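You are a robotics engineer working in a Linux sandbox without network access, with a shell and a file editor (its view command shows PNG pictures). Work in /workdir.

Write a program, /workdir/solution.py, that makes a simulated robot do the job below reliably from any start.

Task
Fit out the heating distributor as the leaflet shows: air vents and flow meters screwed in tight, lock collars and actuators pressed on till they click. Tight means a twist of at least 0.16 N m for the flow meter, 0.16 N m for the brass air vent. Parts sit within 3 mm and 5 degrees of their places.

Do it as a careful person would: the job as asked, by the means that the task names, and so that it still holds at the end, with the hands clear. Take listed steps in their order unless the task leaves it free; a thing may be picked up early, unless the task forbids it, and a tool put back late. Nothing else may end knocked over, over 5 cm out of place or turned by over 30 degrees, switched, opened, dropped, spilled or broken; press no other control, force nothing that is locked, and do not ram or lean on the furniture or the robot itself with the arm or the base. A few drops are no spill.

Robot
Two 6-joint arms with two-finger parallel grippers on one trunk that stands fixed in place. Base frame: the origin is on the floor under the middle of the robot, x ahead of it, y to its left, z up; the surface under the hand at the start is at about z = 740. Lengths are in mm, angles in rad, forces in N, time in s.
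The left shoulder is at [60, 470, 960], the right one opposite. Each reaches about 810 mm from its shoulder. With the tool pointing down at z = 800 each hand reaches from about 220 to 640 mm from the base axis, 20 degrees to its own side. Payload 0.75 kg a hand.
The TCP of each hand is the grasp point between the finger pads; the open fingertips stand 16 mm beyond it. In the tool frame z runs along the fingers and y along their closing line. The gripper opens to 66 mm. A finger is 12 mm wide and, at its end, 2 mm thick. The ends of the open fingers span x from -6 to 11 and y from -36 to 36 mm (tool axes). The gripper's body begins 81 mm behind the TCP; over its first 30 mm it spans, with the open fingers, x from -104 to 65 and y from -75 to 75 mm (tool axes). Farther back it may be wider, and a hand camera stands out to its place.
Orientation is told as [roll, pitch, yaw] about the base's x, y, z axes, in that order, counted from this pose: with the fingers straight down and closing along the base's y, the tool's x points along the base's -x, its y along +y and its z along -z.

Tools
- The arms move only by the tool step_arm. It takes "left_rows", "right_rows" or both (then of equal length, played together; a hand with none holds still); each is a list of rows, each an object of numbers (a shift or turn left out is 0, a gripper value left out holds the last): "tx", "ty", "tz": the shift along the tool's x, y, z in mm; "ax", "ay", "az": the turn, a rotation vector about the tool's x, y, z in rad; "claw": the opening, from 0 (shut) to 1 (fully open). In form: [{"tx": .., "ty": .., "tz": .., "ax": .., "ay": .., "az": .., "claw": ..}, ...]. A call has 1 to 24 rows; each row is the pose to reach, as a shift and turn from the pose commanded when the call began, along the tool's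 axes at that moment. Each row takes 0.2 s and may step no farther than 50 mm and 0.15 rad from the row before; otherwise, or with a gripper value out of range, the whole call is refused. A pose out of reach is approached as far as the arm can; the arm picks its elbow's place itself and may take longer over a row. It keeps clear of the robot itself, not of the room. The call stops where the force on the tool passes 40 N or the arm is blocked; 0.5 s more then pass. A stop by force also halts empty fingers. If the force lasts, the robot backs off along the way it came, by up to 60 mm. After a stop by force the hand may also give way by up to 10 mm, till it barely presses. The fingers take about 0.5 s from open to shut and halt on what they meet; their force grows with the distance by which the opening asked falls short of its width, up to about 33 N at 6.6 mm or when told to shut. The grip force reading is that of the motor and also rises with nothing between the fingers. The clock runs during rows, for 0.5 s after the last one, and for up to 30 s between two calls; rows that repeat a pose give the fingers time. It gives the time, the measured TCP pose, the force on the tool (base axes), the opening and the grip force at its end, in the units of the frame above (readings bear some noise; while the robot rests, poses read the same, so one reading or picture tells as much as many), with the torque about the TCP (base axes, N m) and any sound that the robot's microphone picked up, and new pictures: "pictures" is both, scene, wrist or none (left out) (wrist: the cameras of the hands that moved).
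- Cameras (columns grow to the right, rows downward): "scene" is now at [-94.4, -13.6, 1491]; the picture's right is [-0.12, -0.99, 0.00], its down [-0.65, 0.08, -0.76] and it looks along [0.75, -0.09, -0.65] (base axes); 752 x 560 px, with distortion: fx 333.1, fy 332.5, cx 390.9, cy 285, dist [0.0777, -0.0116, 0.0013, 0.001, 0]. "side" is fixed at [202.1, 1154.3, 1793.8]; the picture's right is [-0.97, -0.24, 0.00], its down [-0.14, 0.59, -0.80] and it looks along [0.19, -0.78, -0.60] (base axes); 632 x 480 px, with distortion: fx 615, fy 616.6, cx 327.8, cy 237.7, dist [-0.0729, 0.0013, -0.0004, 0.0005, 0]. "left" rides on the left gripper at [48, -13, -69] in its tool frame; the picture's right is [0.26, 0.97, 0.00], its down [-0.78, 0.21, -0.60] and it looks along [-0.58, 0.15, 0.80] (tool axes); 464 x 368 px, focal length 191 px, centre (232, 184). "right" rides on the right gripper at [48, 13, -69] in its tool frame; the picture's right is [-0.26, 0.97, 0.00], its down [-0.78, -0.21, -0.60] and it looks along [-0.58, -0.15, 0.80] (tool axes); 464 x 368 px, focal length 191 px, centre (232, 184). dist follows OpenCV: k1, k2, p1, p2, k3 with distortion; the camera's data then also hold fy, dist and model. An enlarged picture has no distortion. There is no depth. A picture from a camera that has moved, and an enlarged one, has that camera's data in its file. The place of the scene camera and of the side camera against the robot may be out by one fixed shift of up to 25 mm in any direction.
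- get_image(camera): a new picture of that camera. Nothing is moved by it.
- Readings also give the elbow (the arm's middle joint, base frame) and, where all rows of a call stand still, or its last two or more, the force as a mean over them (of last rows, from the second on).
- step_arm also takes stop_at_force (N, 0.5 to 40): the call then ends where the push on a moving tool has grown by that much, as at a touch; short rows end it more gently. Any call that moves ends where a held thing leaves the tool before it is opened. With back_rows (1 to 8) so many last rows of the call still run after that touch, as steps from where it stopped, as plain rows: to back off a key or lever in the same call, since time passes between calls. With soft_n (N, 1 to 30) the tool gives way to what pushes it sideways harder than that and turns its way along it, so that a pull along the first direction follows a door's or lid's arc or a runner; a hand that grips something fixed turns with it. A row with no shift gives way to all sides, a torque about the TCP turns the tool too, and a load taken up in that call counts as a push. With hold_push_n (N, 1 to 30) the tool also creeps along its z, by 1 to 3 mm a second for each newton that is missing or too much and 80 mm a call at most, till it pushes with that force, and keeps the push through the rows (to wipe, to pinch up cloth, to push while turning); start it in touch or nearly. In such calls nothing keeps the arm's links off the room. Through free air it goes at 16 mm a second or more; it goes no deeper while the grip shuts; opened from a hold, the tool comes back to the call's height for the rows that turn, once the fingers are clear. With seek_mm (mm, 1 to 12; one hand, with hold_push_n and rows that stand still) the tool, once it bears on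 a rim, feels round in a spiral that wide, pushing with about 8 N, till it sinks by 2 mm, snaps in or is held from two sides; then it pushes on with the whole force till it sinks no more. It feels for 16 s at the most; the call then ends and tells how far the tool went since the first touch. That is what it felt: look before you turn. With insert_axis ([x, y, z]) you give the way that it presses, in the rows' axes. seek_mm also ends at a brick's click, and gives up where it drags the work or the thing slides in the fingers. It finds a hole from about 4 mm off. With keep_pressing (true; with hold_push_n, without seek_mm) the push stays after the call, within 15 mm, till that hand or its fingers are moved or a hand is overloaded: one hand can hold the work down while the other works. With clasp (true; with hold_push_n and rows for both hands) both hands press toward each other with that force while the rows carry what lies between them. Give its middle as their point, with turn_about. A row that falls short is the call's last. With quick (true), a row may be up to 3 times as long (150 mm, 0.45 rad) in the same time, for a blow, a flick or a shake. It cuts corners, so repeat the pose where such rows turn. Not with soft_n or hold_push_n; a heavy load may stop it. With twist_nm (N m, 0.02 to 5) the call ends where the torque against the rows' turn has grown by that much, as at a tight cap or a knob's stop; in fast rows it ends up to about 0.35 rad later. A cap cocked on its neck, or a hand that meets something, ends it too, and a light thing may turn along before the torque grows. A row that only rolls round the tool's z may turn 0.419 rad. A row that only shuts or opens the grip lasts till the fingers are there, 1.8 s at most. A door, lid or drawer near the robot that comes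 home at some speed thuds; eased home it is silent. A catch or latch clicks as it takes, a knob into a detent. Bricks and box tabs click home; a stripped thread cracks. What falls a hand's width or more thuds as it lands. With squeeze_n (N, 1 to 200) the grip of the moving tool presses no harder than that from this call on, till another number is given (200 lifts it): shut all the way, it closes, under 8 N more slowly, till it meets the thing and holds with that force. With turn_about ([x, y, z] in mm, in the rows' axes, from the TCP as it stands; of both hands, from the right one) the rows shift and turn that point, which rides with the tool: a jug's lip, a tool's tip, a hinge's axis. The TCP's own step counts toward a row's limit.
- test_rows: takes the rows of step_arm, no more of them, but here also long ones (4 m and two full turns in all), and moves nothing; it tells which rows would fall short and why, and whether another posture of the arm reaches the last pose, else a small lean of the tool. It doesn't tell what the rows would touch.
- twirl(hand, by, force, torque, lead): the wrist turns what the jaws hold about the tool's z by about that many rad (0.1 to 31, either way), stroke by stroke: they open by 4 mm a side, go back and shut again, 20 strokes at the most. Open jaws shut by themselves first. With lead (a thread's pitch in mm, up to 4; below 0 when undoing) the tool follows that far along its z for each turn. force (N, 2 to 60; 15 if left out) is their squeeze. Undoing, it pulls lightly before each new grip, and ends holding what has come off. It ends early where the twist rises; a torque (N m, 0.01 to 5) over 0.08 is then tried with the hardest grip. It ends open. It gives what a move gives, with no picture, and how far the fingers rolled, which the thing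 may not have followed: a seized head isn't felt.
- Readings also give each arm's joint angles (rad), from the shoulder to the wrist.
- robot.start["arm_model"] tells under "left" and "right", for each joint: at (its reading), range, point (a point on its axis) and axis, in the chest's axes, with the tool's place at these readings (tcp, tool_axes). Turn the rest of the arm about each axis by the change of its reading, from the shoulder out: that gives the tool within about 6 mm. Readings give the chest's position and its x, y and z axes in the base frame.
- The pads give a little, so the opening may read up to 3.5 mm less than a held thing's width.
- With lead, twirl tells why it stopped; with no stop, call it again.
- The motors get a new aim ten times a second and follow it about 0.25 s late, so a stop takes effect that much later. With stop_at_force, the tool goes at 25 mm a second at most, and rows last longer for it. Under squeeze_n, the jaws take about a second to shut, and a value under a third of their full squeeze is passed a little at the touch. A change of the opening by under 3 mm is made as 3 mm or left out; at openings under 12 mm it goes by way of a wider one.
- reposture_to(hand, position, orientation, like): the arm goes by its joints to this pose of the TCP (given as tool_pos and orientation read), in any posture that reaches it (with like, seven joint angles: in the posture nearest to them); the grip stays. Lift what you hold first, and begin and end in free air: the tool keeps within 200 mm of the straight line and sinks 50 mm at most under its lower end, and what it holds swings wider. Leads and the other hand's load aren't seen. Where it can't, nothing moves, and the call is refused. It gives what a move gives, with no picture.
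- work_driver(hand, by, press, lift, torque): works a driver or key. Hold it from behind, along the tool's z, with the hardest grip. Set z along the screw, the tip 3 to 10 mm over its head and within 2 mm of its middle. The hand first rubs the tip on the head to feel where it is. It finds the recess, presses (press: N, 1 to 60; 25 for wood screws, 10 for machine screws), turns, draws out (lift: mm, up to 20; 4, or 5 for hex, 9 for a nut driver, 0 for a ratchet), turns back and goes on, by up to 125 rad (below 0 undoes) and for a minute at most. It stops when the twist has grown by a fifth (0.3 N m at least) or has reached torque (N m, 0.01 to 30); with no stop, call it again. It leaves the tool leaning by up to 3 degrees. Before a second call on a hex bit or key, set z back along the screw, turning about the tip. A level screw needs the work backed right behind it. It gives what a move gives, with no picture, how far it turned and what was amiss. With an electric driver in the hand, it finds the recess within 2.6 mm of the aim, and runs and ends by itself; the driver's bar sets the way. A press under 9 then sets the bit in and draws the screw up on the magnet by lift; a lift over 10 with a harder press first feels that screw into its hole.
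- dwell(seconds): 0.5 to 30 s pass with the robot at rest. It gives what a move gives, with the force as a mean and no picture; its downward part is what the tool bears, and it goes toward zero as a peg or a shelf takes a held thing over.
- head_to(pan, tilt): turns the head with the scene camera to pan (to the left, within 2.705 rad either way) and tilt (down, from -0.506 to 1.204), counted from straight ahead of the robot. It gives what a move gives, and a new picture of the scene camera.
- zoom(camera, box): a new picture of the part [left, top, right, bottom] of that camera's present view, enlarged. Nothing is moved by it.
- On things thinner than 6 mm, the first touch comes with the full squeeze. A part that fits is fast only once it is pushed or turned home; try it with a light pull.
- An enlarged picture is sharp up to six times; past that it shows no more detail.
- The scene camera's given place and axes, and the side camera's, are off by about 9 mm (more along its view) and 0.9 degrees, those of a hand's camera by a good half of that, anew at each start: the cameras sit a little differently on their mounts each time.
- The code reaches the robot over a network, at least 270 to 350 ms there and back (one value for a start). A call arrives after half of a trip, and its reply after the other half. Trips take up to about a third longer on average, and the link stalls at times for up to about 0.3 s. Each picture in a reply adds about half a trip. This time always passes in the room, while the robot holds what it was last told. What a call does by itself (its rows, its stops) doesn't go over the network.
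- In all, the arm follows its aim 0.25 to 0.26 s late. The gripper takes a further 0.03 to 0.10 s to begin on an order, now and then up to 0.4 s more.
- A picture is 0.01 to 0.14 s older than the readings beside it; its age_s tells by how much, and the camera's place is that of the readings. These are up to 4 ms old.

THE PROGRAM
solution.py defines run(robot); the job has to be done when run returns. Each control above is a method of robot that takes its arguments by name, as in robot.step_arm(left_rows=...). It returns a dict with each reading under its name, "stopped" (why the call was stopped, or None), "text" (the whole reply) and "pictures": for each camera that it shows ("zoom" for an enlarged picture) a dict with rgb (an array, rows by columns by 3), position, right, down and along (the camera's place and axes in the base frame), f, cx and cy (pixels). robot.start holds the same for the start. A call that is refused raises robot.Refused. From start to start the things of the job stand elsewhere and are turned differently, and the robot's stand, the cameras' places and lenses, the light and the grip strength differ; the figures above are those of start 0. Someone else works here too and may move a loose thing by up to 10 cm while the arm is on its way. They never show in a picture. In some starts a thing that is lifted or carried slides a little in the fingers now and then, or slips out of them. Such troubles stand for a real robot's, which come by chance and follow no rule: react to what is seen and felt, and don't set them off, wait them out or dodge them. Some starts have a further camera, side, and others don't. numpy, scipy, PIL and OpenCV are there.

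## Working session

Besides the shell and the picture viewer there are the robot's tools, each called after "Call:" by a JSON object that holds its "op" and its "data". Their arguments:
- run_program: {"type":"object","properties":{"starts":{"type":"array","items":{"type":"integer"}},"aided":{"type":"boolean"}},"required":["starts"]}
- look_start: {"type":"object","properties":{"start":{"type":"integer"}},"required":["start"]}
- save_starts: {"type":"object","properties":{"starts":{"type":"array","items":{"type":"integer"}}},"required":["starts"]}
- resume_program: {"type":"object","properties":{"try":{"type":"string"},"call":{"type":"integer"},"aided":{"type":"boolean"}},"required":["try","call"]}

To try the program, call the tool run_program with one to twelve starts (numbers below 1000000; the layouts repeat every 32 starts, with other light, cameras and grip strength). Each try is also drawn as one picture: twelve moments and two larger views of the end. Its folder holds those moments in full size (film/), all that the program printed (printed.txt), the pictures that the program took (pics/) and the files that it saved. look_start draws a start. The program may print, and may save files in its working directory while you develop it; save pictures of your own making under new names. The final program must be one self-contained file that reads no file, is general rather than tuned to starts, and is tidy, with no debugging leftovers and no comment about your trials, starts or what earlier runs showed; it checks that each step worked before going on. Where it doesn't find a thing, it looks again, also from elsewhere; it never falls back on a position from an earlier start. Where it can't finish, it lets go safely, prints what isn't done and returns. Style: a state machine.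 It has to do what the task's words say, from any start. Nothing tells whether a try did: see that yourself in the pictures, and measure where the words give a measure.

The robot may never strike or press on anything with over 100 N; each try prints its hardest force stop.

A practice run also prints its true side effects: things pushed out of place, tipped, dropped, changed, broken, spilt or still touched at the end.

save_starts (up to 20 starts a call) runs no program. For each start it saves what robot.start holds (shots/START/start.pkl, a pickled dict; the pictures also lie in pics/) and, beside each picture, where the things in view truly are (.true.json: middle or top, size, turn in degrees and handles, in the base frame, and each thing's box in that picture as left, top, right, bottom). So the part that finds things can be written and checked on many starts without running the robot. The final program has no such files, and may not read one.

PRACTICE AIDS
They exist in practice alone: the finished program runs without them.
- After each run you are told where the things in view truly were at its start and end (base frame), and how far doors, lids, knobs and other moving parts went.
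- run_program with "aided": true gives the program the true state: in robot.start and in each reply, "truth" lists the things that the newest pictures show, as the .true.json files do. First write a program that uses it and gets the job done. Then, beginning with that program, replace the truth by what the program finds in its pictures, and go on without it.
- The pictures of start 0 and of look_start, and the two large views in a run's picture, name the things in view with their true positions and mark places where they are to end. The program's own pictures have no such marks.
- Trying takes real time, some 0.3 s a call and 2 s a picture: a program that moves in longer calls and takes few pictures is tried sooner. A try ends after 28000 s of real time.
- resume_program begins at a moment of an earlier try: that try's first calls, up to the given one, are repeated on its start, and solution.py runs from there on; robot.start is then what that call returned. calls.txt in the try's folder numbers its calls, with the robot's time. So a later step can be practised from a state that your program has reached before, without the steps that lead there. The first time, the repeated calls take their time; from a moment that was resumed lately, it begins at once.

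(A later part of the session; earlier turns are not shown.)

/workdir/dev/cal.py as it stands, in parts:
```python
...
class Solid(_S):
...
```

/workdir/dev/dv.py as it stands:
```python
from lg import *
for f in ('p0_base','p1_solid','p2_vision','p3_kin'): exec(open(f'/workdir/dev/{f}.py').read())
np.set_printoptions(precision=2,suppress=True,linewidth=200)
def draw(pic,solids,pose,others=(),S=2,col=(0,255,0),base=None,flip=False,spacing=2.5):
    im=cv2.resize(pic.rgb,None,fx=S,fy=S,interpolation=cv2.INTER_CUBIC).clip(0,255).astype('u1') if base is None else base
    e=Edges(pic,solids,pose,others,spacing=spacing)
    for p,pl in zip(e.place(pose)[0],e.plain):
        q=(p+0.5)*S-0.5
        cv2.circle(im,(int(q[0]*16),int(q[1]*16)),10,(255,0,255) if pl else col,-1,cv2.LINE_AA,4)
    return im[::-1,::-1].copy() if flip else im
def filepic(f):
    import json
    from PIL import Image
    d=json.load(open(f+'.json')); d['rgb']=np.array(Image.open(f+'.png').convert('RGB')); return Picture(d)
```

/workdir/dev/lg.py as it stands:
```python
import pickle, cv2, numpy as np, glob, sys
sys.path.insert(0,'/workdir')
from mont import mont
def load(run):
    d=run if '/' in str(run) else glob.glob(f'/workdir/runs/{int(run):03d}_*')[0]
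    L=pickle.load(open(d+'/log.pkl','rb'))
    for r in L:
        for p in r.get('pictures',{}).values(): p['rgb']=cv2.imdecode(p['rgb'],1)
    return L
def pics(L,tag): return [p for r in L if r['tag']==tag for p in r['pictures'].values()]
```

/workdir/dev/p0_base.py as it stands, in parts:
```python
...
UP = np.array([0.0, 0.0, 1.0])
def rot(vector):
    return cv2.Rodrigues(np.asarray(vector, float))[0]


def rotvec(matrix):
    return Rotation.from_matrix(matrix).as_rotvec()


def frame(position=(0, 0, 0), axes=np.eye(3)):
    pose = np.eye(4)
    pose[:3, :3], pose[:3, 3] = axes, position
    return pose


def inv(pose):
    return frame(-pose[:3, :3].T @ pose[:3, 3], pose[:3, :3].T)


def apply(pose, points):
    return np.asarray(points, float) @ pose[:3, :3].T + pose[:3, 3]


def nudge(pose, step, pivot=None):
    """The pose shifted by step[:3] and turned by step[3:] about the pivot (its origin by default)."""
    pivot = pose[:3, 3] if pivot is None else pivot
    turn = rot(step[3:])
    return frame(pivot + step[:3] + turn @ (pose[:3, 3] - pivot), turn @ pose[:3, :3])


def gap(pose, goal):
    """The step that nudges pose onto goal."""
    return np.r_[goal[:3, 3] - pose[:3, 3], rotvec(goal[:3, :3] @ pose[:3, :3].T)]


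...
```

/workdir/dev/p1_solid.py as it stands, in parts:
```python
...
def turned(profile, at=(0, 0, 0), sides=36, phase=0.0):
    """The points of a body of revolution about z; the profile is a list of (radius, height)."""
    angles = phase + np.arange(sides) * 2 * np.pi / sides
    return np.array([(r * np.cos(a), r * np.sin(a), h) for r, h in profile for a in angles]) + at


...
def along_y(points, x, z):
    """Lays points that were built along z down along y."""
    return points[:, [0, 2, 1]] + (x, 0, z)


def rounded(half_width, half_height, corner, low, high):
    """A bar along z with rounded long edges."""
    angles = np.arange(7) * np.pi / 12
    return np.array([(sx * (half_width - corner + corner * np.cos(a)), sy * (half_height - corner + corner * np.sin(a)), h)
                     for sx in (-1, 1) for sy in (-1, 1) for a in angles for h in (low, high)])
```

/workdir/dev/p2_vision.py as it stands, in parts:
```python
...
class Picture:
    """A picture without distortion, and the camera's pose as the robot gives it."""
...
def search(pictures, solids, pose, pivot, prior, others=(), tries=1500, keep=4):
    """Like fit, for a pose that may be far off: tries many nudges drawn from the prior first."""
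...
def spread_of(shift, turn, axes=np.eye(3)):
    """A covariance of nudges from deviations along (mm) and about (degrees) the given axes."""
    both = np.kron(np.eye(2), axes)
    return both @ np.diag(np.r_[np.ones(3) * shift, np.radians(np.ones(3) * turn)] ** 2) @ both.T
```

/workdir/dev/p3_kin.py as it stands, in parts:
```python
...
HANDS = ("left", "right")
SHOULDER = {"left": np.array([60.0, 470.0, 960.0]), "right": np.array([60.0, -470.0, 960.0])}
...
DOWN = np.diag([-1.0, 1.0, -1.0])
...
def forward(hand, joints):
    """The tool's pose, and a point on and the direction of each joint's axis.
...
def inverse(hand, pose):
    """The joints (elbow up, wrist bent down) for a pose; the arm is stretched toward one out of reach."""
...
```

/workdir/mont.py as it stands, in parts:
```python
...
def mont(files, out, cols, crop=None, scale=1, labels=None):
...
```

View /workdir/start0/pics/000_scene.png

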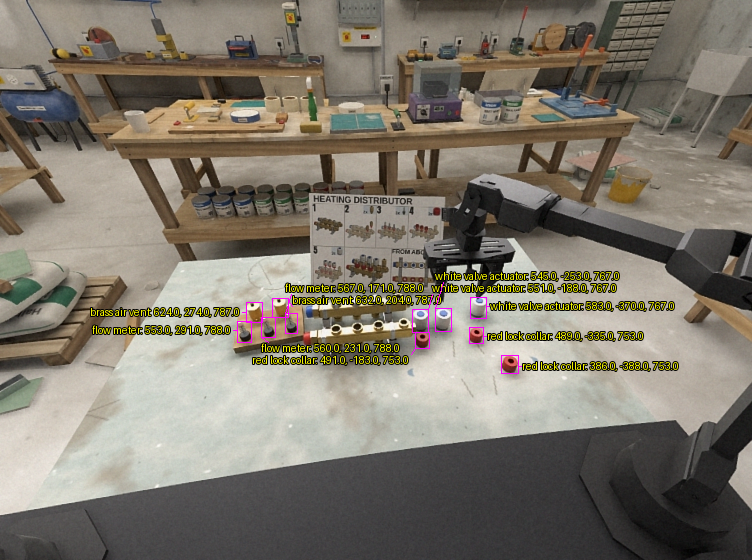

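```bash
cd /workdir/dev; cat > p4_model.py <<'EOF'

# ---------------------------------------------------------------------------
# Models: the distributor, the parts and the gripper
# ---------------------------------------------------------------------------

TABLE = 740.0
PORT_TOP, VALVE_TOP = 80.7, 83.0


def distributor_solids():
    """The bare distributor. Its origin is on the table; x points to the blue bar and y to the caps."""
    solids, middle = [], 52.2
    for x, colour in ((-50, "red"), (50, "blue")):
        solids += [Solid(along_y(rounded(16.3, 15.5, 4, -143, 102), x, middle), "brass"),
                   Solid(along_y(turned([(16.85, 121), (16.85, 134.7), (15.5, 137.9), (12.4, 139.2)]), x, middle), colour),
                   Solid(along_y(rod(21, 104.7, 121, sides=6), x, middle), "brass"),
                   Solid(along_y(rod(15, -153.7, -145, sides=6), x, middle), "brass"),
                   Solid(rod(13.45, 67.7, PORT_TOP, (x, -121.7, 0)), "brass"),
                   Solid(rod(8.9, PORT_TOP, PORT_TOP + 0.05, (x, -121.7, 0)), "hole")]
        for y in (87.9, -90.9):
            solids += [Solid(along_y(rounded(16.8, 16, 4.5, y - 5.5, y + 5.5), x, middle), "steel"),
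                       Solid(box((x - 14.2, x + 14.2), (y - 11.6, y + 11.6), (2, 35.7)), "steel", 0.3)]
        for y in (55, 0, -55):
            solids.append(Solid(rod(12.2, 12.9, 24.9, (x, y, 0)), "brass"))
            if colour == "red":
                solids += [Solid(rod(13.1, 67.7, PORT_TOP, (x, y, 0)), "brass"),
                           Solid(rod(10.6, PORT_TOP, PORT_TOP + 0.05, (x, y, 0)), "hole")]
            else:
                solids.append(Solid(turned([(15.05, 67.7), (15.05, VALVE_TOP - 2), (13.05, VALVE_TOP)], (x, y, 0)), "steel"))
    return solids + [Solid(box((-97.2, 97.2), (y - 11.5, y + 11.5), (0, 2)), "steel") for y in (87.9, -90.9)]


def finger_solids(opening):
    """Both fingers, in the tool's frame."""
    solids = []
    for side in (-1, 1):
        tip, middle, knee, root = (box(xs, side * (opening / 2 + np.array(ys)), (z,)) for xs, ys, z in (
            ((-2, 8), (0.2, 1.85), 16), ((-19.6, 18.2), (5, 23.3), -34), ((-29, 31), (6.8, 28), -56), ((-21, 22), (7.3, 28), -80)))
        solids += [Solid(np.r_[tip, middle], "black"), Solid(np.r_[middle, knee, root], "black", 0)]
    return solids


DISTRIBUTOR = distributor_solids()
EOF
cat > a1.py <<'EOF'
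from dv import *
exec(open('p4_model.py').read())
def tool_of(l,h): return frame(l[h+'_tool_pos'],Rotation.from_euler('xyz',l[h+'_orientation']).as_matrix()@DOWN)
import sys,time
st=int(sys.argv[1])
L=load(f'/workdir/runs/005_start{st}')
p=Picture(pics(L,'dist')[0]); W=frame((550,-10,740)); T=inv(p.given)@W
f=search([p],DISTRIBUTOR,T,apply(T,[0,0,60]),spread_of(25,2),tries=4000); print(f.score,gap(W,p.given@f.pose))
W=p.given@f.pose; W=frame((*W[:2,3],740),rot(UP*rotvec(W[:3,:3])[2]))
out=[];ims=[]
F=finger_solids(65.9)
mount={}
for h in HANDS:
    ms=[]
    for r in [r for r in L if r['tag']=='view' and h in r['pictures']][:6]:
        p=Picture(r['pictures'][h]); T=inv(p.given)@tool_of(r,h)
        f=search([p],F,T,np.zeros(3),spread_of([3,3,6],.35)); ms.append((f.score,f.pose)); print(h,round(f.score,2),gap(inv(T),inv(f.pose))[:3])
    mount[h]=max(ms,key=lambda m:m[0])[1]
for r in L:
    if r['tag']=='view' or r['tag'][0]=='j':
        for h,d in r['pictures'].items():
            p=Picture(d); M=mount[h]; Tr=tool_of(r,h); T=M@inv(Tr)@W
            f=search([p],DISTRIBUTOR,T,M[:3,3]-M[:3,2]*100,spread_of(8,2.5),[(F,M)],tries=3000)
            true=W@inv(f.pose)@M; e=gap(Tr,true)
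            print(h,r['tag'],round(f.score,2),f.count,e[:3],np.degrees(e[3:]),inverse(h,Tr))
            out.append(dict(h=h,tag=r['tag'],read=Tr,true=true,f=f,M=M,q=np.array(r[h+'_joint angles']),cmd=r['cmd'][h],F=r[h+'_ft_force']))
            if r['tag']=='view': ims.append(draw(p,DISTRIBUTOR,f.pose,[(F,M)],S=1,flip=True,spacing=4))
pickle.dump([{k:(v if k!='f' else vars(v)) for k,v in o.items()} for o in out],open(f'a1_{st}.pkl','wb'))
mont(ims[::2],f'../m{st}.png',4)
EOF
export OMP_NUM_THREADS=1 OPENBLAS_NUM_THREADS=1; time (python3 a1.py 1 > a1_1.txt & python3 a1.py 3 > a1_3.txt; wait); cat a1_1.txt
```

```text
0.41792356838154215 [-18.93   0.36  10.53  -0.     0.01   0.  ]
left 0.73 [-3.58  1.17  2.17]
left 0.7 [-3.47  1.46  2.29]
left 0.74 [-3.59  1.48  2.12]
left 0.74 [-3.47  1.43  2.18]
left 0.72 [-3.35  1.69  2.1 ]
left 0.72 [-3.52  1.7   2.39]
right 0.67 [ 0.65 -2.42 -3.29]
right 0.74 [ 0.33 -1.82 -2.68]
right 0.71 [ 0.78 -1.59 -2.81]
right 0.68 [ 0.75 -1.71 -2.7 ]
right 0.67 [ 0.63 -2.04 -2.64]
right 0.62 [ 0.49 -1.65 -2.97]Traceback (most recent call last):
  File "/workdir/dev/a1.py", line 20, in <module>
    if r['tag']=='view' or r['tag'][0]=='j':
                           ~~~~~~~~^^^
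IndexError: string index out of range
Traceback (most recent call last):
  File "/workdir/dev/a1.py", line 20, in <module>
    if r['tag']=='view' or r['tag'][0]=='j':
                           ~~~~~~~~^^^
IndexError: string index out of range

real	0m5.849s
user	0m10.402s
sys	0m0.510s
```

```bash
cd /workdir/dev; sed -i "s/r\['tag'\]\[0\]=='j'/r['tag'][:1]=='j'/" a1.py; export OMP_NUM_THREADS=1 OPENBLAS_NUM_THREADS=1; time (python3 a1.py 1 > a1_1.txt & python3 a1.py 3 > a1_3.txt; wait; python3 a1.py 9 > a1_9.txt); tail -n +14 a1_1.txt;  tail -n +14 a1_3.txt
```

```text
left view 0.42 664 [-16.69   1.03  -1.14] [ 5.71 -2.17 -3.19] [-0.78 -0.63  0.77  0.18  1.29 -0.9 ]
left view 0.39 591 [-18.2    2.89  -3.8 ] [ 5.3  -2.15 -2.06] [-0.78 -0.42  0.32  0.    1.65 -0.09]
left view 0.44 927 [-26.31  -3.53 -14.11] [ 5.98 -3.1  -4.05] [-0.65 -0.52  0.69 -0.6   0.92  0.99]
left view 0.39 767 [-24.97  -3.92 -11.42] [ 5.49 -2.21 -5.04] [-0.63 -0.73  1.06 -0.46  0.77  0.79]
left view 0.37 674 [-23.1   -1.63 -13.61] [ 5.54 -3.22 -3.77] [-0.71 -0.58  0.68 -0.47  1.05  0.9 ]
left view 0.43 533 [-14.4   -0.13  -0.91] [ 5.37 -2.8  -3.95] [-0.93 -0.85  1.14  0.27  1.06 -0.86]
left view 0.42 797 [-18.08  -2.49  -0.2 ] [ 5.31 -4.   -2.36] [-1.07 -0.55  0.69  0.55  0.91 -0.91]
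left view 0.42 767 [-18.89   0.53  -8.56] [ 5.31 -3.44 -3.93] [-0.9  -0.7   0.89 -0.08  0.97  0.19]
left view 0.42 759 [-16.01  -3.06   0.09] [ 5.01 -4.08 -3.84] [-1.05 -0.89  1.29  0.63  0.78 -1.09]
left view 0.42 681 [-17.32   2.22  -6.6 ] [ 5.24 -2.89 -4.5 ] [-0.84 -0.84  1.14 -0.07  1.04  0.27]
left view 0.37 710 [-20.09  -1.65  -5.05] [ 5.97 -3.39 -2.62] [-0.87 -0.54  0.59  0.19  0.95 -0.35]
left view 0.41 861 [-16.18   1.4   -4.03] [ 5.15 -3.56 -3.01] [-0.98 -0.53  0.61  0.13  1.18 -0.36]
left view 0.44 688 [-18.66   0.4   -7.16] [ 5.59 -2.44 -3.68] [-0.71 -0.63  0.77 -0.1   1.14  0.29]
left view 0.43 863 [-17.15  -2.11  -1.62] [ 5.55 -3.48 -3.3 ] [-0.96 -0.73  0.97  0.41  0.89 -0.78]
left view 0.42 588 [-19.11   2.34 -10.43] [ 5.02 -3.27 -4.21] [-0.86 -0.65  0.82 -0.28  1.12  0.82]
left view 0.42 615 [-17.18  -0.64  -3.6 ] [ 5.63 -2.51 -4.16] [-0.8  -0.83  1.14  0.18  0.93 -0.48]
left j0 0.4 877 [-19.98  -2.8   -7.21] [ 5.96 -2.92 -3.66] [-0.8  -0.67  0.9   0.02  0.79 -0.04]
left j0 0.41 840 [-19.79  -1.4   -7.75] [ 5.56 -3.35 -3.81] [-0.88 -0.66  0.89  0.03  0.8  -0.06]
left j1 0.41 893 [-19.95  -1.94  -7.09] [ 5.86 -2.96 -3.82] [-0.84 -0.64  0.89  0.03  0.79 -0.05]
left j1 0.39 851 [-20.44  -1.82  -9.04] [ 5.96 -3.06 -3.59] [-0.84 -0.68  0.88  0.02  0.8  -0.05]
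left j2 0.41 872 [-19.93  -2.05  -7.22] [ 5.72 -2.97 -3.93] [-0.84 -0.67  0.93  0.02  0.79 -0.05]
left j2 0.39 796 [-20.23  -2.64  -7.45] [ 5.87 -3.12 -3.58] [-0.84 -0.67  0.85  0.02  0.8  -0.05]
left j3 0.4 856 [-19.9   -2.55  -6.51] [ 5.81 -3.07 -3.7 ] [-0.83 -0.66  0.89  0.07  0.8  -0.05]
left j3 0.4 864 [-20.17  -1.9   -7.81] [ 5.71 -3.11 -3.9 ] [-0.83 -0.66  0.89 -0.02  0.8  -0.05]
left j4 0.41 851 [-19.21  -1.78  -6.94] [ 5.76 -3.04 -3.85] [-0.83 -0.66  0.89  0.02  0.84 -0.05]
left j4 0.39 859 [-20.45  -2.58  -7.45] [ 5.85 -3.14 -3.72] [-0.83 -0.66  0.89  0.02  0.75 -0.05]
left j5 0.4 862 [-19.97  -2.21  -7.35] [ 5.85 -3.12 -3.7 ] [-0.83 -0.66  0.89  0.02  0.8  -0.01]
left j5 0.4 882 [-19.86  -1.85  -7.27] [ 5.79 -3.03 -3.81] [-0.83 -0.66  0.89  0.03  0.79 -0.1 ]
right view 0.37 784 [-30.31  10.54   0.46] [ 0.79 -1.91  3.23] [ 0.97 -0.87  1.24 -0.69  0.72  1.1 ]
right view 0.34 756 [-20.84   4.99  -2.03] [ 0.39 -3.13  0.77] [ 0.63 -0.71  0.86  0.18  1.29 -0.95]
right view 0.36 777 [-23.12   6.37  -1.57] [ 1.05 -3.    1.58] [ 0.83 -0.44  0.36 -0.1   1.52  0.7 ]
right view 0.31 791 [-23.07   5.5    1.44] [ 0.29 -3.07  0.96] [ 0.74 -0.76  1.08  0.22  0.66 -0.36]
right view 0.33 719 [-21.49   5.32   0.41] [ 0.41 -3.29  1.02] [ 0.62 -0.78  1.12  0.2   0.85 -0.46]
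right view 0.33 734 [-21.07   2.31  -4.7 ] [-0.13 -3.18 -0.32] [ 0.71 -0.71  1.02  0.73  0.98 -1.34]
right view 0.37 828 [-22.42   6.03  -2.62] [ 1.19 -2.96  1.45] [ 0.85 -0.73  0.95  0.05  1.15 -0.21]
right view 0.35 789 [-21.04   4.43  -1.14] [ 0.46 -3.18  0.79] [ 0.74 -0.8   1.2   0.32  0.8  -0.7 ]
right view 0.34 674 [-21.07   5.81  -1.65] [ 0.43 -2.85  1.06] [ 0.66 -0.61  0.68  0.05  1.38 -0.36]
right view 0.36 729 [-22.36   7.7   -0.69] [ 0.93 -2.92  2.18] [ 0.77 -0.8   1.15 -0.19  0.99  0.65]
right view 0.32 705 [-21.15   5.37  -3.45] [ 0.84 -3.17  1.16] [ 0.77 -0.93  1.23  0.14  1.09 -0.55]
right view 0.37 659 [-21.68   5.38  -2.7 ] [ 0.73 -3.06  0.75] [ 0.8  -0.74  0.95  0.24  1.14 -0.82]
right view 0.35 688 [-21.64   6.44  -2.93] [ 0.78 -2.8   1.26] [ 0.72 -0.57  0.58  0.02  1.54 -0.22]
right view 0.34 693 [-20.37   2.28  -2.91] [-0.35 -3.29  0.44] [ 0.62 -0.89  1.36  0.51  0.92 -1.26]
right view 0.38 772 [-23.74   6.55  -0.94] [ 1.03 -2.87  1.55] [ 0.88 -0.62  0.7   0.01  1.17 -0.01]
right view 0.37 921 [-23.99   7.16  -1.46] [ 1.11 -3.    1.76] [ 0.9  -0.46  0.38 -0.14  1.38  0.5 ]
left view 0.39 691 [12.63 -9.69 -3.37] [ 2.73  1.58 -1.55] [-0.78 -0.64  0.77  0.18  1.29 -0.91]
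left view 0.38 561 [10.77 -8.89 -3.67] [ 2.58  1.6  -1.81] [-0.78 -0.42  0.32  0.    1.65 -0.09]
left view 0.4 807 [  8.57 -14.37  -6.64] [ 2.28  0.74 -3.18] [-0.65 -0.52  0.69 -0.59  0.92  0.99]
left view 0.41 719 [  9.93 -15.68  -7.13] [ 1.77  1.24 -3.24] [-0.63 -0.74  1.07 -0.46  0.77  0.79]
left view 0.39 609 [  9.56 -12.89  -6.65] [ 2.37  0.98 -3.03] [-0.71 -0.58  0.7  -0.48  1.03  0.92]
left view 0.41 556 [14.8  -7.83 -5.37] [ 2.96  0.88 -1.41] [-0.93 -0.85  1.13  0.27  1.07 -0.86]
left view 0.39 846 [16.61 -7.79 -7.31] [ 3.43  0.09 -0.23] [-1.07 -0.53  0.66  0.55  0.92 -0.9 ]
left view 0.4 804 [13.46 -9.78 -7.76] [ 2.91  0.86 -2.17] [-0.9  -0.69  0.89 -0.08  0.97  0.18]
left view 0.43 720 [18.31 -6.6  -6.19] [ 3.3  -0.38 -0.52] [-1.05 -0.9   1.3   0.63  0.77 -1.1 ]
left view 0.42 636 [13.   -9.33 -5.57] [ 2.56  1.23 -2.18] [-0.84 -0.84  1.14 -0.06  1.04  0.26]
left view 0.39 790 [ 12.76 -10.15  -8.84] [ 3.32  0.94 -1.32] [-0.87 -0.55  0.6   0.19  0.93 -0.35]
left view 0.39 832 [14.11 -7.31 -6.81] [ 3.09  0.74 -1.66] [-0.98 -0.54  0.6   0.12  1.19 -0.36]
left view 0.42 679 [ 12.01 -11.51  -5.46] [ 2.37  1.45 -2.23] [-0.71 -0.63  0.78 -0.1   1.13  0.29]
left view 0.43 912 [15.79 -7.75 -7.08] [ 3.35  0.73 -0.93] [-0.96 -0.73  0.97  0.41  0.89 -0.78]
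left view 0.41 629 [ 12.04 -10.03  -6.47] [ 2.45  0.92 -2.66] [-0.86 -0.65  0.82 -0.28  1.12  0.83]
left view 0.43 706 [ 13.52 -10.16  -6.03] [ 3.02  1.3  -1.55] [-0.79 -0.83  1.14  0.18  0.93 -0.48]
left j0 0.4 874 [ 13.02 -11.5   -8.33] [ 3.03  1.24 -1.88] [-0.8  -0.66  0.89  0.02  0.79 -0.04]
left j0 0.41 865 [ 13.39 -10.23  -8.33] [ 3.17  0.92 -1.84] [-0.88 -0.66  0.89  0.03  0.79 -0.06]
left j1 0.39 875 [ 13.3  -10.52  -8.17] [ 3.02  1.1  -1.81] [-0.84 -0.65  0.9   0.02  0.79 -0.04]
left j1 0.4 878 [ 13.03 -10.94  -9.41] [ 3.11  1.21 -1.94] [-0.84 -0.69  0.89  0.02  0.8  -0.05]
left j2 0.39 860 [ 13.33 -10.44  -7.98] [ 2.94  1.09 -1.94] [-0.83 -0.67  0.94  0.02  0.78 -0.04]
left j2 0.38 849 [ 13.02 -11.09  -8.67] [ 3.07  0.96 -1.87] [-0.84 -0.67  0.85  0.03  0.79 -0.06]
left j3 0.39 891 [ 13.57 -10.55  -8.  ] [ 3.11  1.14 -1.76] [-0.84 -0.66  0.88  0.06  0.8  -0.05]
left j3 0.39 911 [ 13.32 -11.03  -8.37] [ 3.03  1.15 -1.99] [-0.84 -0.66  0.89 -0.02  0.79 -0.05]
left j4 0.39 852 [ 13.34 -10.46  -8.03] [ 2.96  1.17 -1.97] [-0.84 -0.66  0.89  0.03  0.83 -0.05]
left j4 0.39 910 [ 13.23 -11.11  -8.59] [ 3.13  1.04 -1.89] [-0.84 -0.66  0.89  0.02  0.76 -0.05]
left j5 0.39 880 [ 13.28 -10.62  -8.32] [ 3.05  1.18 -1.88] [-0.84 -0.66  0.89  0.03  0.8  -0.02]
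left j5 0.39 923 [ 13.49 -10.63  -8.39] [ 2.98  1.14 -1.96] [-0.84 -0.66  0.89  0.03  0.8  -0.1 ]
right view 0.42 805 [  9.14 -16.63  -1.65] [-0.56 -0.5  -0.9 ] [ 0.98 -0.87  1.26 -0.72  0.72  1.11]
right view 0.41 710 [  6.91 -17.52  -3.02] [-1.34 -0.26 -1.07] [ 0.63 -0.7   0.87  0.16  1.28 -0.94]
right view 0.41 790 [  8.07 -18.34  -1.99] [-0.77 -0.58 -0.97] [ 0.83 -0.42  0.35 -0.12  1.54  0.7 ]
right view 0.37 810 [  7.83 -16.43  -4.64] [-1.04  0.08 -0.67] [ 0.74 -0.74  1.08  0.19  0.67 -0.35]
right view 0.39 687 [  7.09 -16.51  -3.54] [-0.92 -0.09 -0.76] [ 0.62 -0.77  1.14  0.18  0.84 -0.45]
right view 0.37 788 [  7.31 -16.03  -4.96] [-1.26 -0.04 -0.18] [ 0.71 -0.7   1.04  0.72  0.95 -1.35]
right view 0.41 778 [  8.67 -17.64  -3.58] [-0.88 -0.33 -0.71] [ 0.86 -0.71  0.96  0.03  1.15 -0.2 ]
right view 0.42 797 [  7.53 -16.68  -4.64] [-1.05 -0.18 -0.57] [ 0.74 -0.79  1.21  0.3   0.8  -0.68]
right view 0.4 617 [  7.11 -17.87  -2.49] [-1.35 -0.28 -1.1 ] [ 0.66 -0.59  0.68  0.03  1.39 -0.36]
right view 0.42 529 [  8.4  -17.61  -3.07] [-0.98 -0.46 -0.8 ] [ 0.77 -0.79  1.16 -0.21  0.99  0.66]
right view 0.37 631 [  7.94 -17.1   -4.74] [-1.2  -0.46 -0.78] [ 0.77 -0.91  1.23  0.11  1.09 -0.54]
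right view 0.41 603 [  8.19 -17.62  -3.61] [-1.09 -0.15 -0.73] [ 0.8  -0.73  0.97  0.21  1.13 -0.81]
right view 0.41 626 [  7.4  -17.63  -2.44] [-1.29 -0.39 -1.06] [ 0.72 -0.56  0.59 -0.01  1.53 -0.21]
right view 0.39 632 [  6.33 -16.26  -4.35] [-1.31  0.01 -0.35] [ 0.62 -0.89  1.37  0.48  0.91 -1.24]
right view 0.42 868 [  8.78 -17.94  -3.7 ] [-0.86 -0.26 -0.92] [ 0.88 -0.61  0.74 -0.02  1.15  0.  ]
right view 0.43 879 [  8.96 -18.17  -2.72] [-0.82 -0.52 -1.11] [ 0.9  -0.46  0.43 -0.15  1.36  0.5 ]
real	1m20.399s
user	1m56.428s
sys	0m5.308s
```

```bash
cd /workdir/dev; cat > a2.py <<'EOF'
from dv import *
from scipy.optimize import least_squares
import sys
def links(hand,q):
    pose,pts,ax=forward(hand,q); return pose,pts,ax
def grav(h,q):
    T,p,a=forward(h,q)
    ms=[((p[1]+p[2])/2,0.8),((p[2]+p[4])/2,0.6),(p[4]+T[:3,2]*90,0.9)]
    tau=np.zeros(6)
    for j in range(6):
        for k,(c,m) in enumerate(ms):
            if (k==0 and j<=1) or (k==1 and j<=3) or k==2: tau[j]+=np.cross((c-p[j])/1000,[0,0,-9.81*m])@a[j]
    return tau
def model(h,q,x,terms):
    dq=np.zeros(6); i=0; pre=np.eye(4); post=np.eye(4)
    if 'off' in terms: dq+=x[i:i+6]*.03; i+=6
    if 'gain' in terms: dq+=x[i:i+6]*.02*(q-[0,-.7,.9,0,1,0]); i+=6
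    if 'sin' in terms: dq+=x[i:i+6]*.01*np.sin(q)+x[i+6:i+12]*.01*np.cos(q); i+=12
    if 'sag' in terms: dq+=x[i:i+6]*.005*grav(h,q); i+=6
    if 'base' in terms: pre=nudge(np.eye(4),x[i:i+6]*[3,3,3,.01,.01,.01],SHOULDER[h]); i+=6
    if 'tool' in terms: post=nudge(np.eye(4),x[i:i+6]*[1,1,1,.005,.005,.005]); i+=6
    return pre@forward(h,q+dq)[0]@post
N=dict(off=6,gain=6,sin=12,sag=6,base=6,tool=6)
for st in (1,3,9):
    D=pickle.load(open(f'a1_{st}.pkl','rb'))
    for terms in (('off',),('off','tool'),('off','sag'),('off','sag','tool'),('off','sag','tool','base'),('off','sag','tool','base','gain'),('off','sag','tool','base','sin')):
        n=sum(N[t] for t in terms)
        def res(x,full=False):
            r=[]
            for d in D:
                k=HANDS.index(d['h']); T=model(d['h'],inverse(d['h'],d['read']),x[3+k*n:3+k*n+n],terms)
                true=nudge(d['true'],np.r_[x[:2]*15,0,0,0,x[2]*.02],np.array([550,-10,740.]))
                e=gap(T,true); r.append(np.r_[e[:3]/.5,np.degrees(e[3:])/.15])
            if full: return np.array(r)
            return np.r_[np.ravel(r),x]
        s=least_squares(res,np.zeros(3+2*n),max_nfev=8); r=res(s.x,True)
        print(st,terms,'mm',(r[:,:3].std(0)*.5),'deg',r[:,3:].std(0)*.15,'cost %.0f'%s.cost)
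        if terms in (('off',),('off','sag','tool')) : print('   W',s.x[:2]*15,s.x[2]*20,'\n   L',s.x[3:3+n],'\n   R',s.x[3+n:])
EOF
export OMP_NUM_THREADS=1 OPENBLAS_NUM_THREADS=1; time python3 a2.py
```

```text
1 ('off',) mm [0.49 0.59 0.69] deg [0.14 0.15 0.12] cost 162
   W [21.39 10.74] 11.51081409935692 
   L [-0.41  0.3  -0.02  3.14  0.99  0.9 ] 
   R [ 0.9   0.37 -0.25 -0.82 -1.71 -0.2 ]
1 ('off', 'tool') mm [0.45 0.47 0.63] deg [0.13 0.12 0.11] cost 127
1 ('off', 'sag') mm [0.48 0.62 0.62] deg [0.13 0.14 0.13] cost 153
1 ('off', 'sag', 'tool') mm [0.45 0.46 0.58] deg [0.12 0.12 0.11] cost 120
   W [21.22 10.03] 13.382516694238852 
   L [-0.47  0.47 -0.64  3.04  0.92  0.84  0.   -0.2   1.09  0.49 -0.11  0.    0.16  0.6   1.43 -1.05  0.82  0.14] 
   R [ 0.89  0.49 -0.65 -0.77 -1.72 -0.28  0.   -0.16  0.91  0.24 -0.6  -0.   -0.01 -0.51  0.19  0.27 -0.07 -0.05]
1 ('off', 'sag', 'tool', 'base') mm [0.4  0.42 0.36] deg [0.11 0.1  0.11] cost 86
1 ('off', 'sag', 'tool', 'base', 'gain') mm [0.33 0.31 0.35] deg [0.11 0.1  0.11] cost 74
1 ('off', 'sag', 'tool', 'base', 'sin') mm [0.33 0.3  0.35] deg [0.11 0.09 0.11] cost 73
3 ('off',) mm [0.49 0.55 0.64] deg [0.13 0.11 0.1 ] cost 127
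   W [-12.85  21.74] 19.88317715244197 
   L [ 0.28  0.32 -0.21  0.33  1.6   0.78] 
   R [ 0.45  0.29 -0.2  -0.68  0.22  0.44]
3 ('off', 'tool') mm [0.44 0.43 0.59] deg [0.12 0.11 0.1 ] cost 107
3 ('off', 'sag') mm [0.48 0.54 0.52] deg [0.13 0.12 0.09] cost 116
3 ('off', 'sag', 'tool') mm [0.43 0.42 0.52] deg [0.12 0.11 0.09] cost 98
   W [-12.9   21.71] 18.75221156636275 
   L [ 0.25  0.47 -0.56  0.34  1.62  0.76 -0.   -0.19  0.66  0.26  0.14  0.    0.25  0.56  1.49  0.03  0.1   0.13] 
   R [ 0.47  0.54 -0.63 -0.63  0.21  0.47  0.   -0.3   0.92  0.82 -0.02 -0.   -0.06 -0.41  1.54  0.34  0.25  0.08]
3 ('off', 'sag', 'tool', 'base') mm [0.4  0.37 0.35] deg [0.11 0.09 0.09] cost 74
3 ('off', 'sag', 'tool', 'base', 'gain') mm [0.31 0.28 0.35] deg [0.1  0.1  0.08] cost 61
3 ('off', 'sag', 'tool', 'base', 'sin') mm [0.3  0.26 0.33] deg [0.1  0.1  0.08] cost 59
9 ('off',) mm [0.69 0.93 0.5 ] deg [0.21 0.18 0.21] cost 264
   W [-15.76   2.58] -9.684187214135848 
   L [ 0.17  0.06  0.15 -0.53  0.32 -0.33] 
   R [ 0.42  0.24 -0.03 -1.75  0.56  0.88]
9 ('off', 'tool') mm [0.66 0.84 0.47] deg [0.2  0.14 0.18] cost 216
9 ('off', 'sag') mm [0.71 0.92 0.47] deg [0.2  0.16 0.22] cost 256
9 ('off', 'sag', 'tool') mm [0.66 0.81 0.45] deg [0.2  0.12 0.18] cost 206
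   W [-15.74   2.17] -13.43058472787018 
   L [ 0.16  0.17 -0.62 -0.53  0.22 -0.22 -0.   -0.19  1.5   0.67  0.5  -0.   -0.33  0.18  1.35  0.13  0.35 -0.04] 
   R [ 0.42  0.19 -0.18 -1.58  0.48  0.9   0.   -0.09  0.59  0.67  0.27  0.   -0.21 -0.84  1.04  1.43  0.74  0.15]
9 ('off', 'sag', 'tool', 'base') mm [0.63 0.8  0.43] deg [0.19 0.12 0.18] cost 195
9 ('off', 'sag', 'tool', 'base', 'gain') mm [0.49 0.53 0.4 ] deg [0.17 0.13 0.15] cost 132
9 ('off', 'sag', 'tool', 'base', 'sin') mm [0.49 0.53 0.38] deg [0.16 0.12 0.15] cost 133
real	4m8.532s
user	4m8.366s
sys	0m0.068s
```

```bash
cd /workdir/dev; cat k3.py; cat > k4.py <<'EOF'
from dv import *
def tool_of(l,h): return frame(l[h+'_tool_pos'],Rotation.from_euler('xyz',l[h+'_orientation']).as_matrix()@DOWN)
np.set_printoptions(precision=4)
for st in (1,3):
  L=load(f'/workdir/runs/005_start{st}')
  for h in HANDS:
    R=[r for r in L if r['tag']=='view' and h in r['pictures']]
    A=np.array([r[h+'_joint angles'] for r in R]); B=np.array([inverse(h,tool_of(r,h)) for r in R])
    print(A[0],B[0]); A=A[:,[0,1,3,4,5,6]]
    print((B-A).mean(0),(B-A).std(0),(B+A).mean(0),(B+A).std(0))
print(L[0]['arm_model']['left']); print(L[0].keys()); print(L[1].keys()); print(L[1]['text'])
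for i in range(6):
    s=pickle.load(open(f'../shots/{i}/start.pkl','rb')); print([ (s[h+'_tool_pos'],s[h+'_orientation']) for h in HANDS])
EOF
python3 k4.py
```

```text
from cal import *
L=load(f'/workdir/runs/005_start3')
np.set_printoptions(precision=1)
h='right'
for j in (0,1):
    RR=[r for r in L if r['tag']==f'j{j}'][27:54]
    for r in RR:
        print(j,r['name'][:4],r['time'],(inverse(h,tool(r,h))-inverse(h,r['cmd'][h]))*1000,gap(r['cmd'][h],tool(r,h))*[1,1,1,1e3,1e3,1e3],r[h+'_ft_force'],r[h+'_torque'],r[h+'_joint angles'])
[ 0.778  0.744  0.     0.962 -0.175  1.288  0.895] [-0.7783 -0.6326  0.7678  0.1752  1.2864 -0.8964]
[-1.6903 -1.3751 -0.1951  0.0612 -0.0009 -0.1956] [0.2601 0.0009 0.0014 0.6929 0.0017 1.3966] [-0.0001  0.0475  1.8925  0.0006  2.082  -0.0017] [0.0005 0.2711 0.5021 0.0013 0.4168 0.0013]
[ 0.974  0.504  0.     1.433 -0.689  0.721  1.096] [ 0.974  -0.8709  1.2387 -0.691   0.7201  1.099 ]
[ 0.0004 -1.3748 -0.1958  0.0003 -0.0007  0.0003] [0.0007 0.0007 0.0015 0.0012 0.0016 0.0012] [ 1.5237 -0.0528  2.0531  0.1936  2.1982 -0.5365] [0.2043 0.2779 0.5957 0.6112 0.5292 1.3699]
[ 0.782  0.74   0.     0.965 -0.178  1.292  0.906] [-0.7825 -0.6356  0.7704  0.1781  1.2886 -0.9061]
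[-1.691  -1.3752 -0.195   0.0602 -0.0016 -0.1962] [0.2602 0.0011 0.0016 0.6946 0.0017 1.4013] [-0.0003  0.0456  1.8929 -0.      2.0794 -0.0008] [0.0007 0.2722 0.5052 0.0011 0.4183 0.0013]
[ 0.976  0.506  0.     1.452 -0.714  0.721  1.105] [ 0.9758 -0.8686  1.2572 -0.7169  0.7197  1.1093]
[-0.0002 -1.3749 -0.1959  0.0002 -0.0006  0.0008] [0.0006 0.0012 0.0018 0.0013 0.0014 0.0014] [ 1.5278 -0.0311  2.0766  0.145   2.1863 -0.5215] [0.2044 0.2772 0.5931 0.6094 0.5308 1.3694]
{'at': [0.90879, 0.31346, 0.0, 1.16728, 0.00192, 1.67447, 0.90687], 'range': [[-3.05433, 3.05433], [-1.81514, 1.22173], [0.0, 0.0], [0.03491, 3.10669], [-3.05433, 3.05433], [-1.8326, 2.19911], [-3.05433, 3.05433]], 'point': [[60.0, 470.0, -48.0], [60.0, 470.0, 0.0], [60.0, 470.0, 0.0], [151.7, 352.4, 267.0], [274.1, 195.3, 285.1], [335.3, 116.7, 294.1], [334.3, 117.7, 189.3]], 'axis': [[0.0, 0.0, -1.0], [0.7887, 0.6147, 0.0], [0.0, 0.0, 0.0], [0.7887, 0.6147, 0.0], [-0.6122, 0.7855, -0.0901], [0.7888, 0.6146, -0.0019], [0.0098, -0.0095, 0.9999]], 'slides': [False, False, False, False, False, False, False], 'tcp': [333.5, 118.6, 94.3], 'tool_axes': [[-1.0, 0.0013, 0.0091], [0.0014, 1.0, 0.0095], [-0.0091, 0.0095, -0.9999]]}
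dict_keys(['stopped', 'text', 'time', 'left_tool_pos', 'left_orientation', 'left_ft_force', 'left_torque', 'left_grip_width', 'left_gripper_force', 'left_joint angles', 'left_elbow', 'right_tool_pos', 'right_orientation', 'right_ft_force', 'right_torque', 'right_grip_width', 'right_gripper_force', 'right_joint angles', 'right_elbow', 'chest position', 'chest axes', 'head pan, tilt', 'arm_model', 'pictures', 'name', 'args', 'tag', 'cmd', 'last'])
dict_keys(['stopped', 'text', 'time', 'left_tool_pos', 'left_orientation', 'left_ft_force', 'left_torque', 'left_grip_width', 'left_gripper_force', 'left_joint angles', 'left_elbow', 'right_tool_pos', 'right_orientation', 'right_ft_force', 'right_torque', 'right_grip_width', 'right_gripper_force', 'right_joint angles', 'right_elbow', "left joints allow a turn about the tool's z of", 'chest position', 'chest axes', 'head pan, tilt', 'pictures', 'name', 'args', 'tag', 'cmd', 'last'])
time: 2.5
left_tool_pos: [333.9, 450.0, 1044.8]
left_orientation: [-0.01, 0.01, -0.002]
left_ft_force: [9.5, -0.4, 3.0]
left_torque: [0.02, -0.1, 0.03]
left_grip_width: 66.0
left_gripper_force: 0.0
left_joint angles: [0.066, -0.271, 0.0, 1.909, 0.01, 1.513, 0.061]
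left_elbow: [37.1, 471.0, 1265.1]
right_tool_pos: [331.2, -710.6, 1000.4]
right_orientation: [0.026, 0.025, 0.0]
right_ft_force: [-0.3, 0.1, -0.3]
right_torque: [-0.02, 0.1, -0.02]
right_grip_width: 66.0
right_gripper_force: 0.0
right_joint angles: [-0.728, 0.052, 0.0, 1.709, 0.002, 1.417, -0.728]
right_elbow: [115.9, -520.0, 1257.0]
left joints allow a turn about the tool's z of: [2.967, -2.967]
chest position: [-0.1, 0.1, 960.0]
chest axes: [[1.0, 0.0, 0.0], [0.0, 1.0, 0.0], [0.0, 0.0, 1.0]]
head pan, tilt: [-0.03, 0.934]
[([337.2, 705.3, 1027.8], [-0.024, 0.028, 0.0]), ([359.5, -213.5, 1046.4], [-0.009, 0.007, 0.005])]
[([321.2, 149.9, 1034.2], [0.01, 0.007, -0.002]), ([325.7, -139.3, 1062.7], [-0.012, 0.007, 0.0])]
[([329.7, 715.1, 1050.8], [-0.026, 0.029, 0.001]), ([323.3, -719.2, 1005.4], [0.024, 0.026, 0.0])]
[([333.4, 118.6, 1054.3], [0.009, 0.009, -0.002]), ([331.0, -710.7, 1000.3], [0.023, 0.026, 0.0])]
[([336.3, 111.4, 1006.8], [0.012, 0.007, -0.002]), ([336.6, -109.7, 987.0], [-0.009, 0.007, 0.004])]
[([340.4, 97.6, 1015.5], [0.01, 0.007, 0.0]), ([384.4, -163.8, 986.4], [-0.009, 0.008, 0.002])]
```

```bash
cd /workdir/dev; cat > k5.py <<'EOF'
from dv import *
def tool_of(l,h): return frame(l[h+'_tool_pos'],Rotation.from_euler('xyz',l[h+'_orientation']).as_matrix()@DOWN)
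def Q(r,h):
    s=1 if h=='right' else -1; a=r[h+'_joint angles']; return np.array([s*a[0],a[1]-1.375,a[3]-.1955,s*a[4],a[5],s*a[6]])
np.set_printoptions(precision=0)
for st in (1,3,9):
  L=load(f'/workdir/runs/005_start{st}')
  for h in HANDS:
    T0=tool_of(L[0],h); E=frame(T0[:3,3],DOWN)@inv(T0)
    print(st,h)
    for j in range(6):
        R=[r for r in L if r['tag']==f'j{j}'][27*HANDS.index(h):][:27]
        lag=np.array([(Q(r,h)-inverse(h,E@r['cmd'][h]))[j]*1000 for r in R])
        print(j,' '.join('%3.0f'%v for v in lag))
EOF
python3 k5.py
```

```text
1 left
0  -4  -4  -3  -5  -3  -1  -1   4   4   2   2   5   6   3   2   4   4   3   3   1   2   0  -3  -2  -5  -7  -3
1   6  -4  -5  -3  -5  -6  -4   4   9  14  19  24  27  32  37  40  45  46  44  48  46  39  29  19   9  -2  -8
2  -3  -8  -6  -6  -9 -11  -7  -2   1  -1   1  -5  -2   3  -2  -8  -5  -2   2  -2  -0  -4 -12 -17 -20 -11 -11
3 -10  -6  -9  -0  -5   6   4  -2   2  -6   3  -4   1  -7   4   5  10   1  -0  -2   4   4  -6  -4  -8  -4  -5
4   9  13   8  17  14  23  20  23  26  29  29  24  23  18  23  19  24  25  30  21  24  24  14  14  22  14  18
5   1  -2  -0  -5  -3  -1  -1   4   2   7   5  10   8   8   7   2  -0   3   6   5   2   2  -5 -10  -2  -9 -12
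1 right
0  -3  -4  -2   0  -4   0   0   5   3   3   4   2   4   2   0   2   3   3   2   3   1   1  -5  -3  -3  -4  -2
1  21  10   5   0  -5  -7  -5   0   5  10  15  20  26  31  34  39  39  35  37  33  38  35  25  15   2  -5  -6
2  -0  -5  -1  -5 -10  -4  -4   1   4   2   4   7   5   7  -2   0   5   1   2   9   7   5  -3  -7  -8  -8  -7
3  -8  -4  -0  -0  -5  -5  -3   2   7   5   3   1  -1   2  -0   5   2  -2  -1  -5   8   8   9   1   3  -4   2
4   4  15  17  16  11  11  11  21  24  19  22  20  16  21  21  10  15  18  18  24  20  19  10   2   8  14   7
5  -2  -5  -5 -10 -10  -9  -9  -4   4   6  11  10  10  -1  -8  -5  -0   2   5   6  11  11   1  -2  -5  -7 -10
3 left
0  -6  -2  -3  -1   1  -1  -1   4   4   4   5   3   1   1   2   4   2   2  -1  -1   0   0  -3  -4  -4  -3  -6
1   9  -1  -6 -11  -9 -12 -10  -7   1   6  11  16  21  24  29  34  37  45  43  44  42  38  26  16   6  -5 -13
2  -1   0  -2   5   6   3   5  11   2   7   7   8  -1  -4  -5  -8  -6  -7   3   3   5   5  -6  -5  -8 -13 -10
3  -2  -7  -9  -8  -6  -6  -6  -1  -5  -2   3  -4   1  -8  -3  -1   5   4   4   3   1   1 -11  -5  -8  -8  -6
4  13  15   8  14   9  14  14  19  21  26  17  22  22  23  26  21  19  24  23  19  27  26  16  16  11  15  11
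5  -2  -5   3  -2  -2  -7  -7  -2   3   1   6   6   2   7   5   3   8  -0  -0   1   1   1  -2  -2  -3  -4  -6
3 right
0  -6  -8  -7  -7  -7  -5  -5  -2  -4  -4  -6  -4  -3  -3  -3  -2  -2  -1  -3  -2  -4  -4  -7  -6  -4  -7  -8
1  20  10   4  -1  -6  -8  -1   4   9  14  20  23  28  33  38  36  39  40  41  40  41  37  27  16   5  -5  -4
2 -11 -16 -14 -14 -11 -11 -11  -7  -6  -6  -4  -7  -2  -8  -5  -4 -11  -6 -11 -10 -21 -23 -30 -19 -18 -20 -21
3  26  20  17  20  17  16  16  22  31  36  25  30  19  25  30  27  32  28  32  26  36  34  24  25  26  21  22
4  28  27  22  25  27  26  28  36  41  27  37  42  42  45  41  43  46  43  35  40  40  38  30  35  32  41  34
5 -17 -17 -22 -16 -14 -19 -19 -14  -9 -15 -18 -13 -21 -16 -14 -13 -13  -8 -16 -16 -17 -17 -18 -19 -20 -22 -25
9 left
0  -1  -1  -4  -2  -2  -1  -1   4   2   3   5   3   4   4   4   2   2   5   1   0   3   1  -3  -5  -2  -2  -2
1  12   5   2   1   1   3   5  11  16  21  26  31  36  39  44  49  47  45  48  45  44  41  30  20  10   1  -4
2  -1  -9  -7  -7  -6  -7  -6   1   2  -4  -2  -6  -6  -6  -8  -6  -8  -0  -3  -2  -1  -6 -11 -12  -9  -8 -13
3   4   3  14   9  11   5   5  11  18  10  15  15  20  11  16  11  14  12  17  15  13  13  10   2   6   9   7
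4  14  13  10  15  17  16  18  23  21  20  25  23  25  28  19  24  24  29  25  24  22  22  19   9  15   6  14
5  -8  -9  -9 -12 -12 -17  -5  -0  -0   3   1  -2   1   1  -0  -2   3  -1   2  -1  -2  -2 -12 -17  -8  -9 -14
9 right
0  -4  -3  -4  -4  -4  -5  -3   2   3   3   4   3   3   5   3   3   4   4   3   3   2   2  -3  -2  -3  -3  -2
1  26  18  11   5   2  -3  -3   4   9  15  18  23  28  33  38  40  38  41  41  44  40  38  27  17   6  -1  -7
2 -11 -17  -7  -3  -3  -8  -7  -2   2   2   6  -3   2   5   6   1  -5  -3   4  -7   1  -2 -14 -19 -17 -12 -15
3  11   1  -0  -3   4  -1  -1   4  10   2   8   6   6   2   7  12   5  13  12   8   2   2   5   9  10   0   2
4   4   5  17  12  11   6   6  11  21  22  22  24  13  18  12  17  17  20  21  23  19  17   5   7  13   3   5
5  -4  -7 -12  -7  -3  -8  -8  -3   2  -4  -6  -2  -3   2  -0  -0   3  -8  -3   2  -5  -7  -9 -13 -11 -12 -12
```

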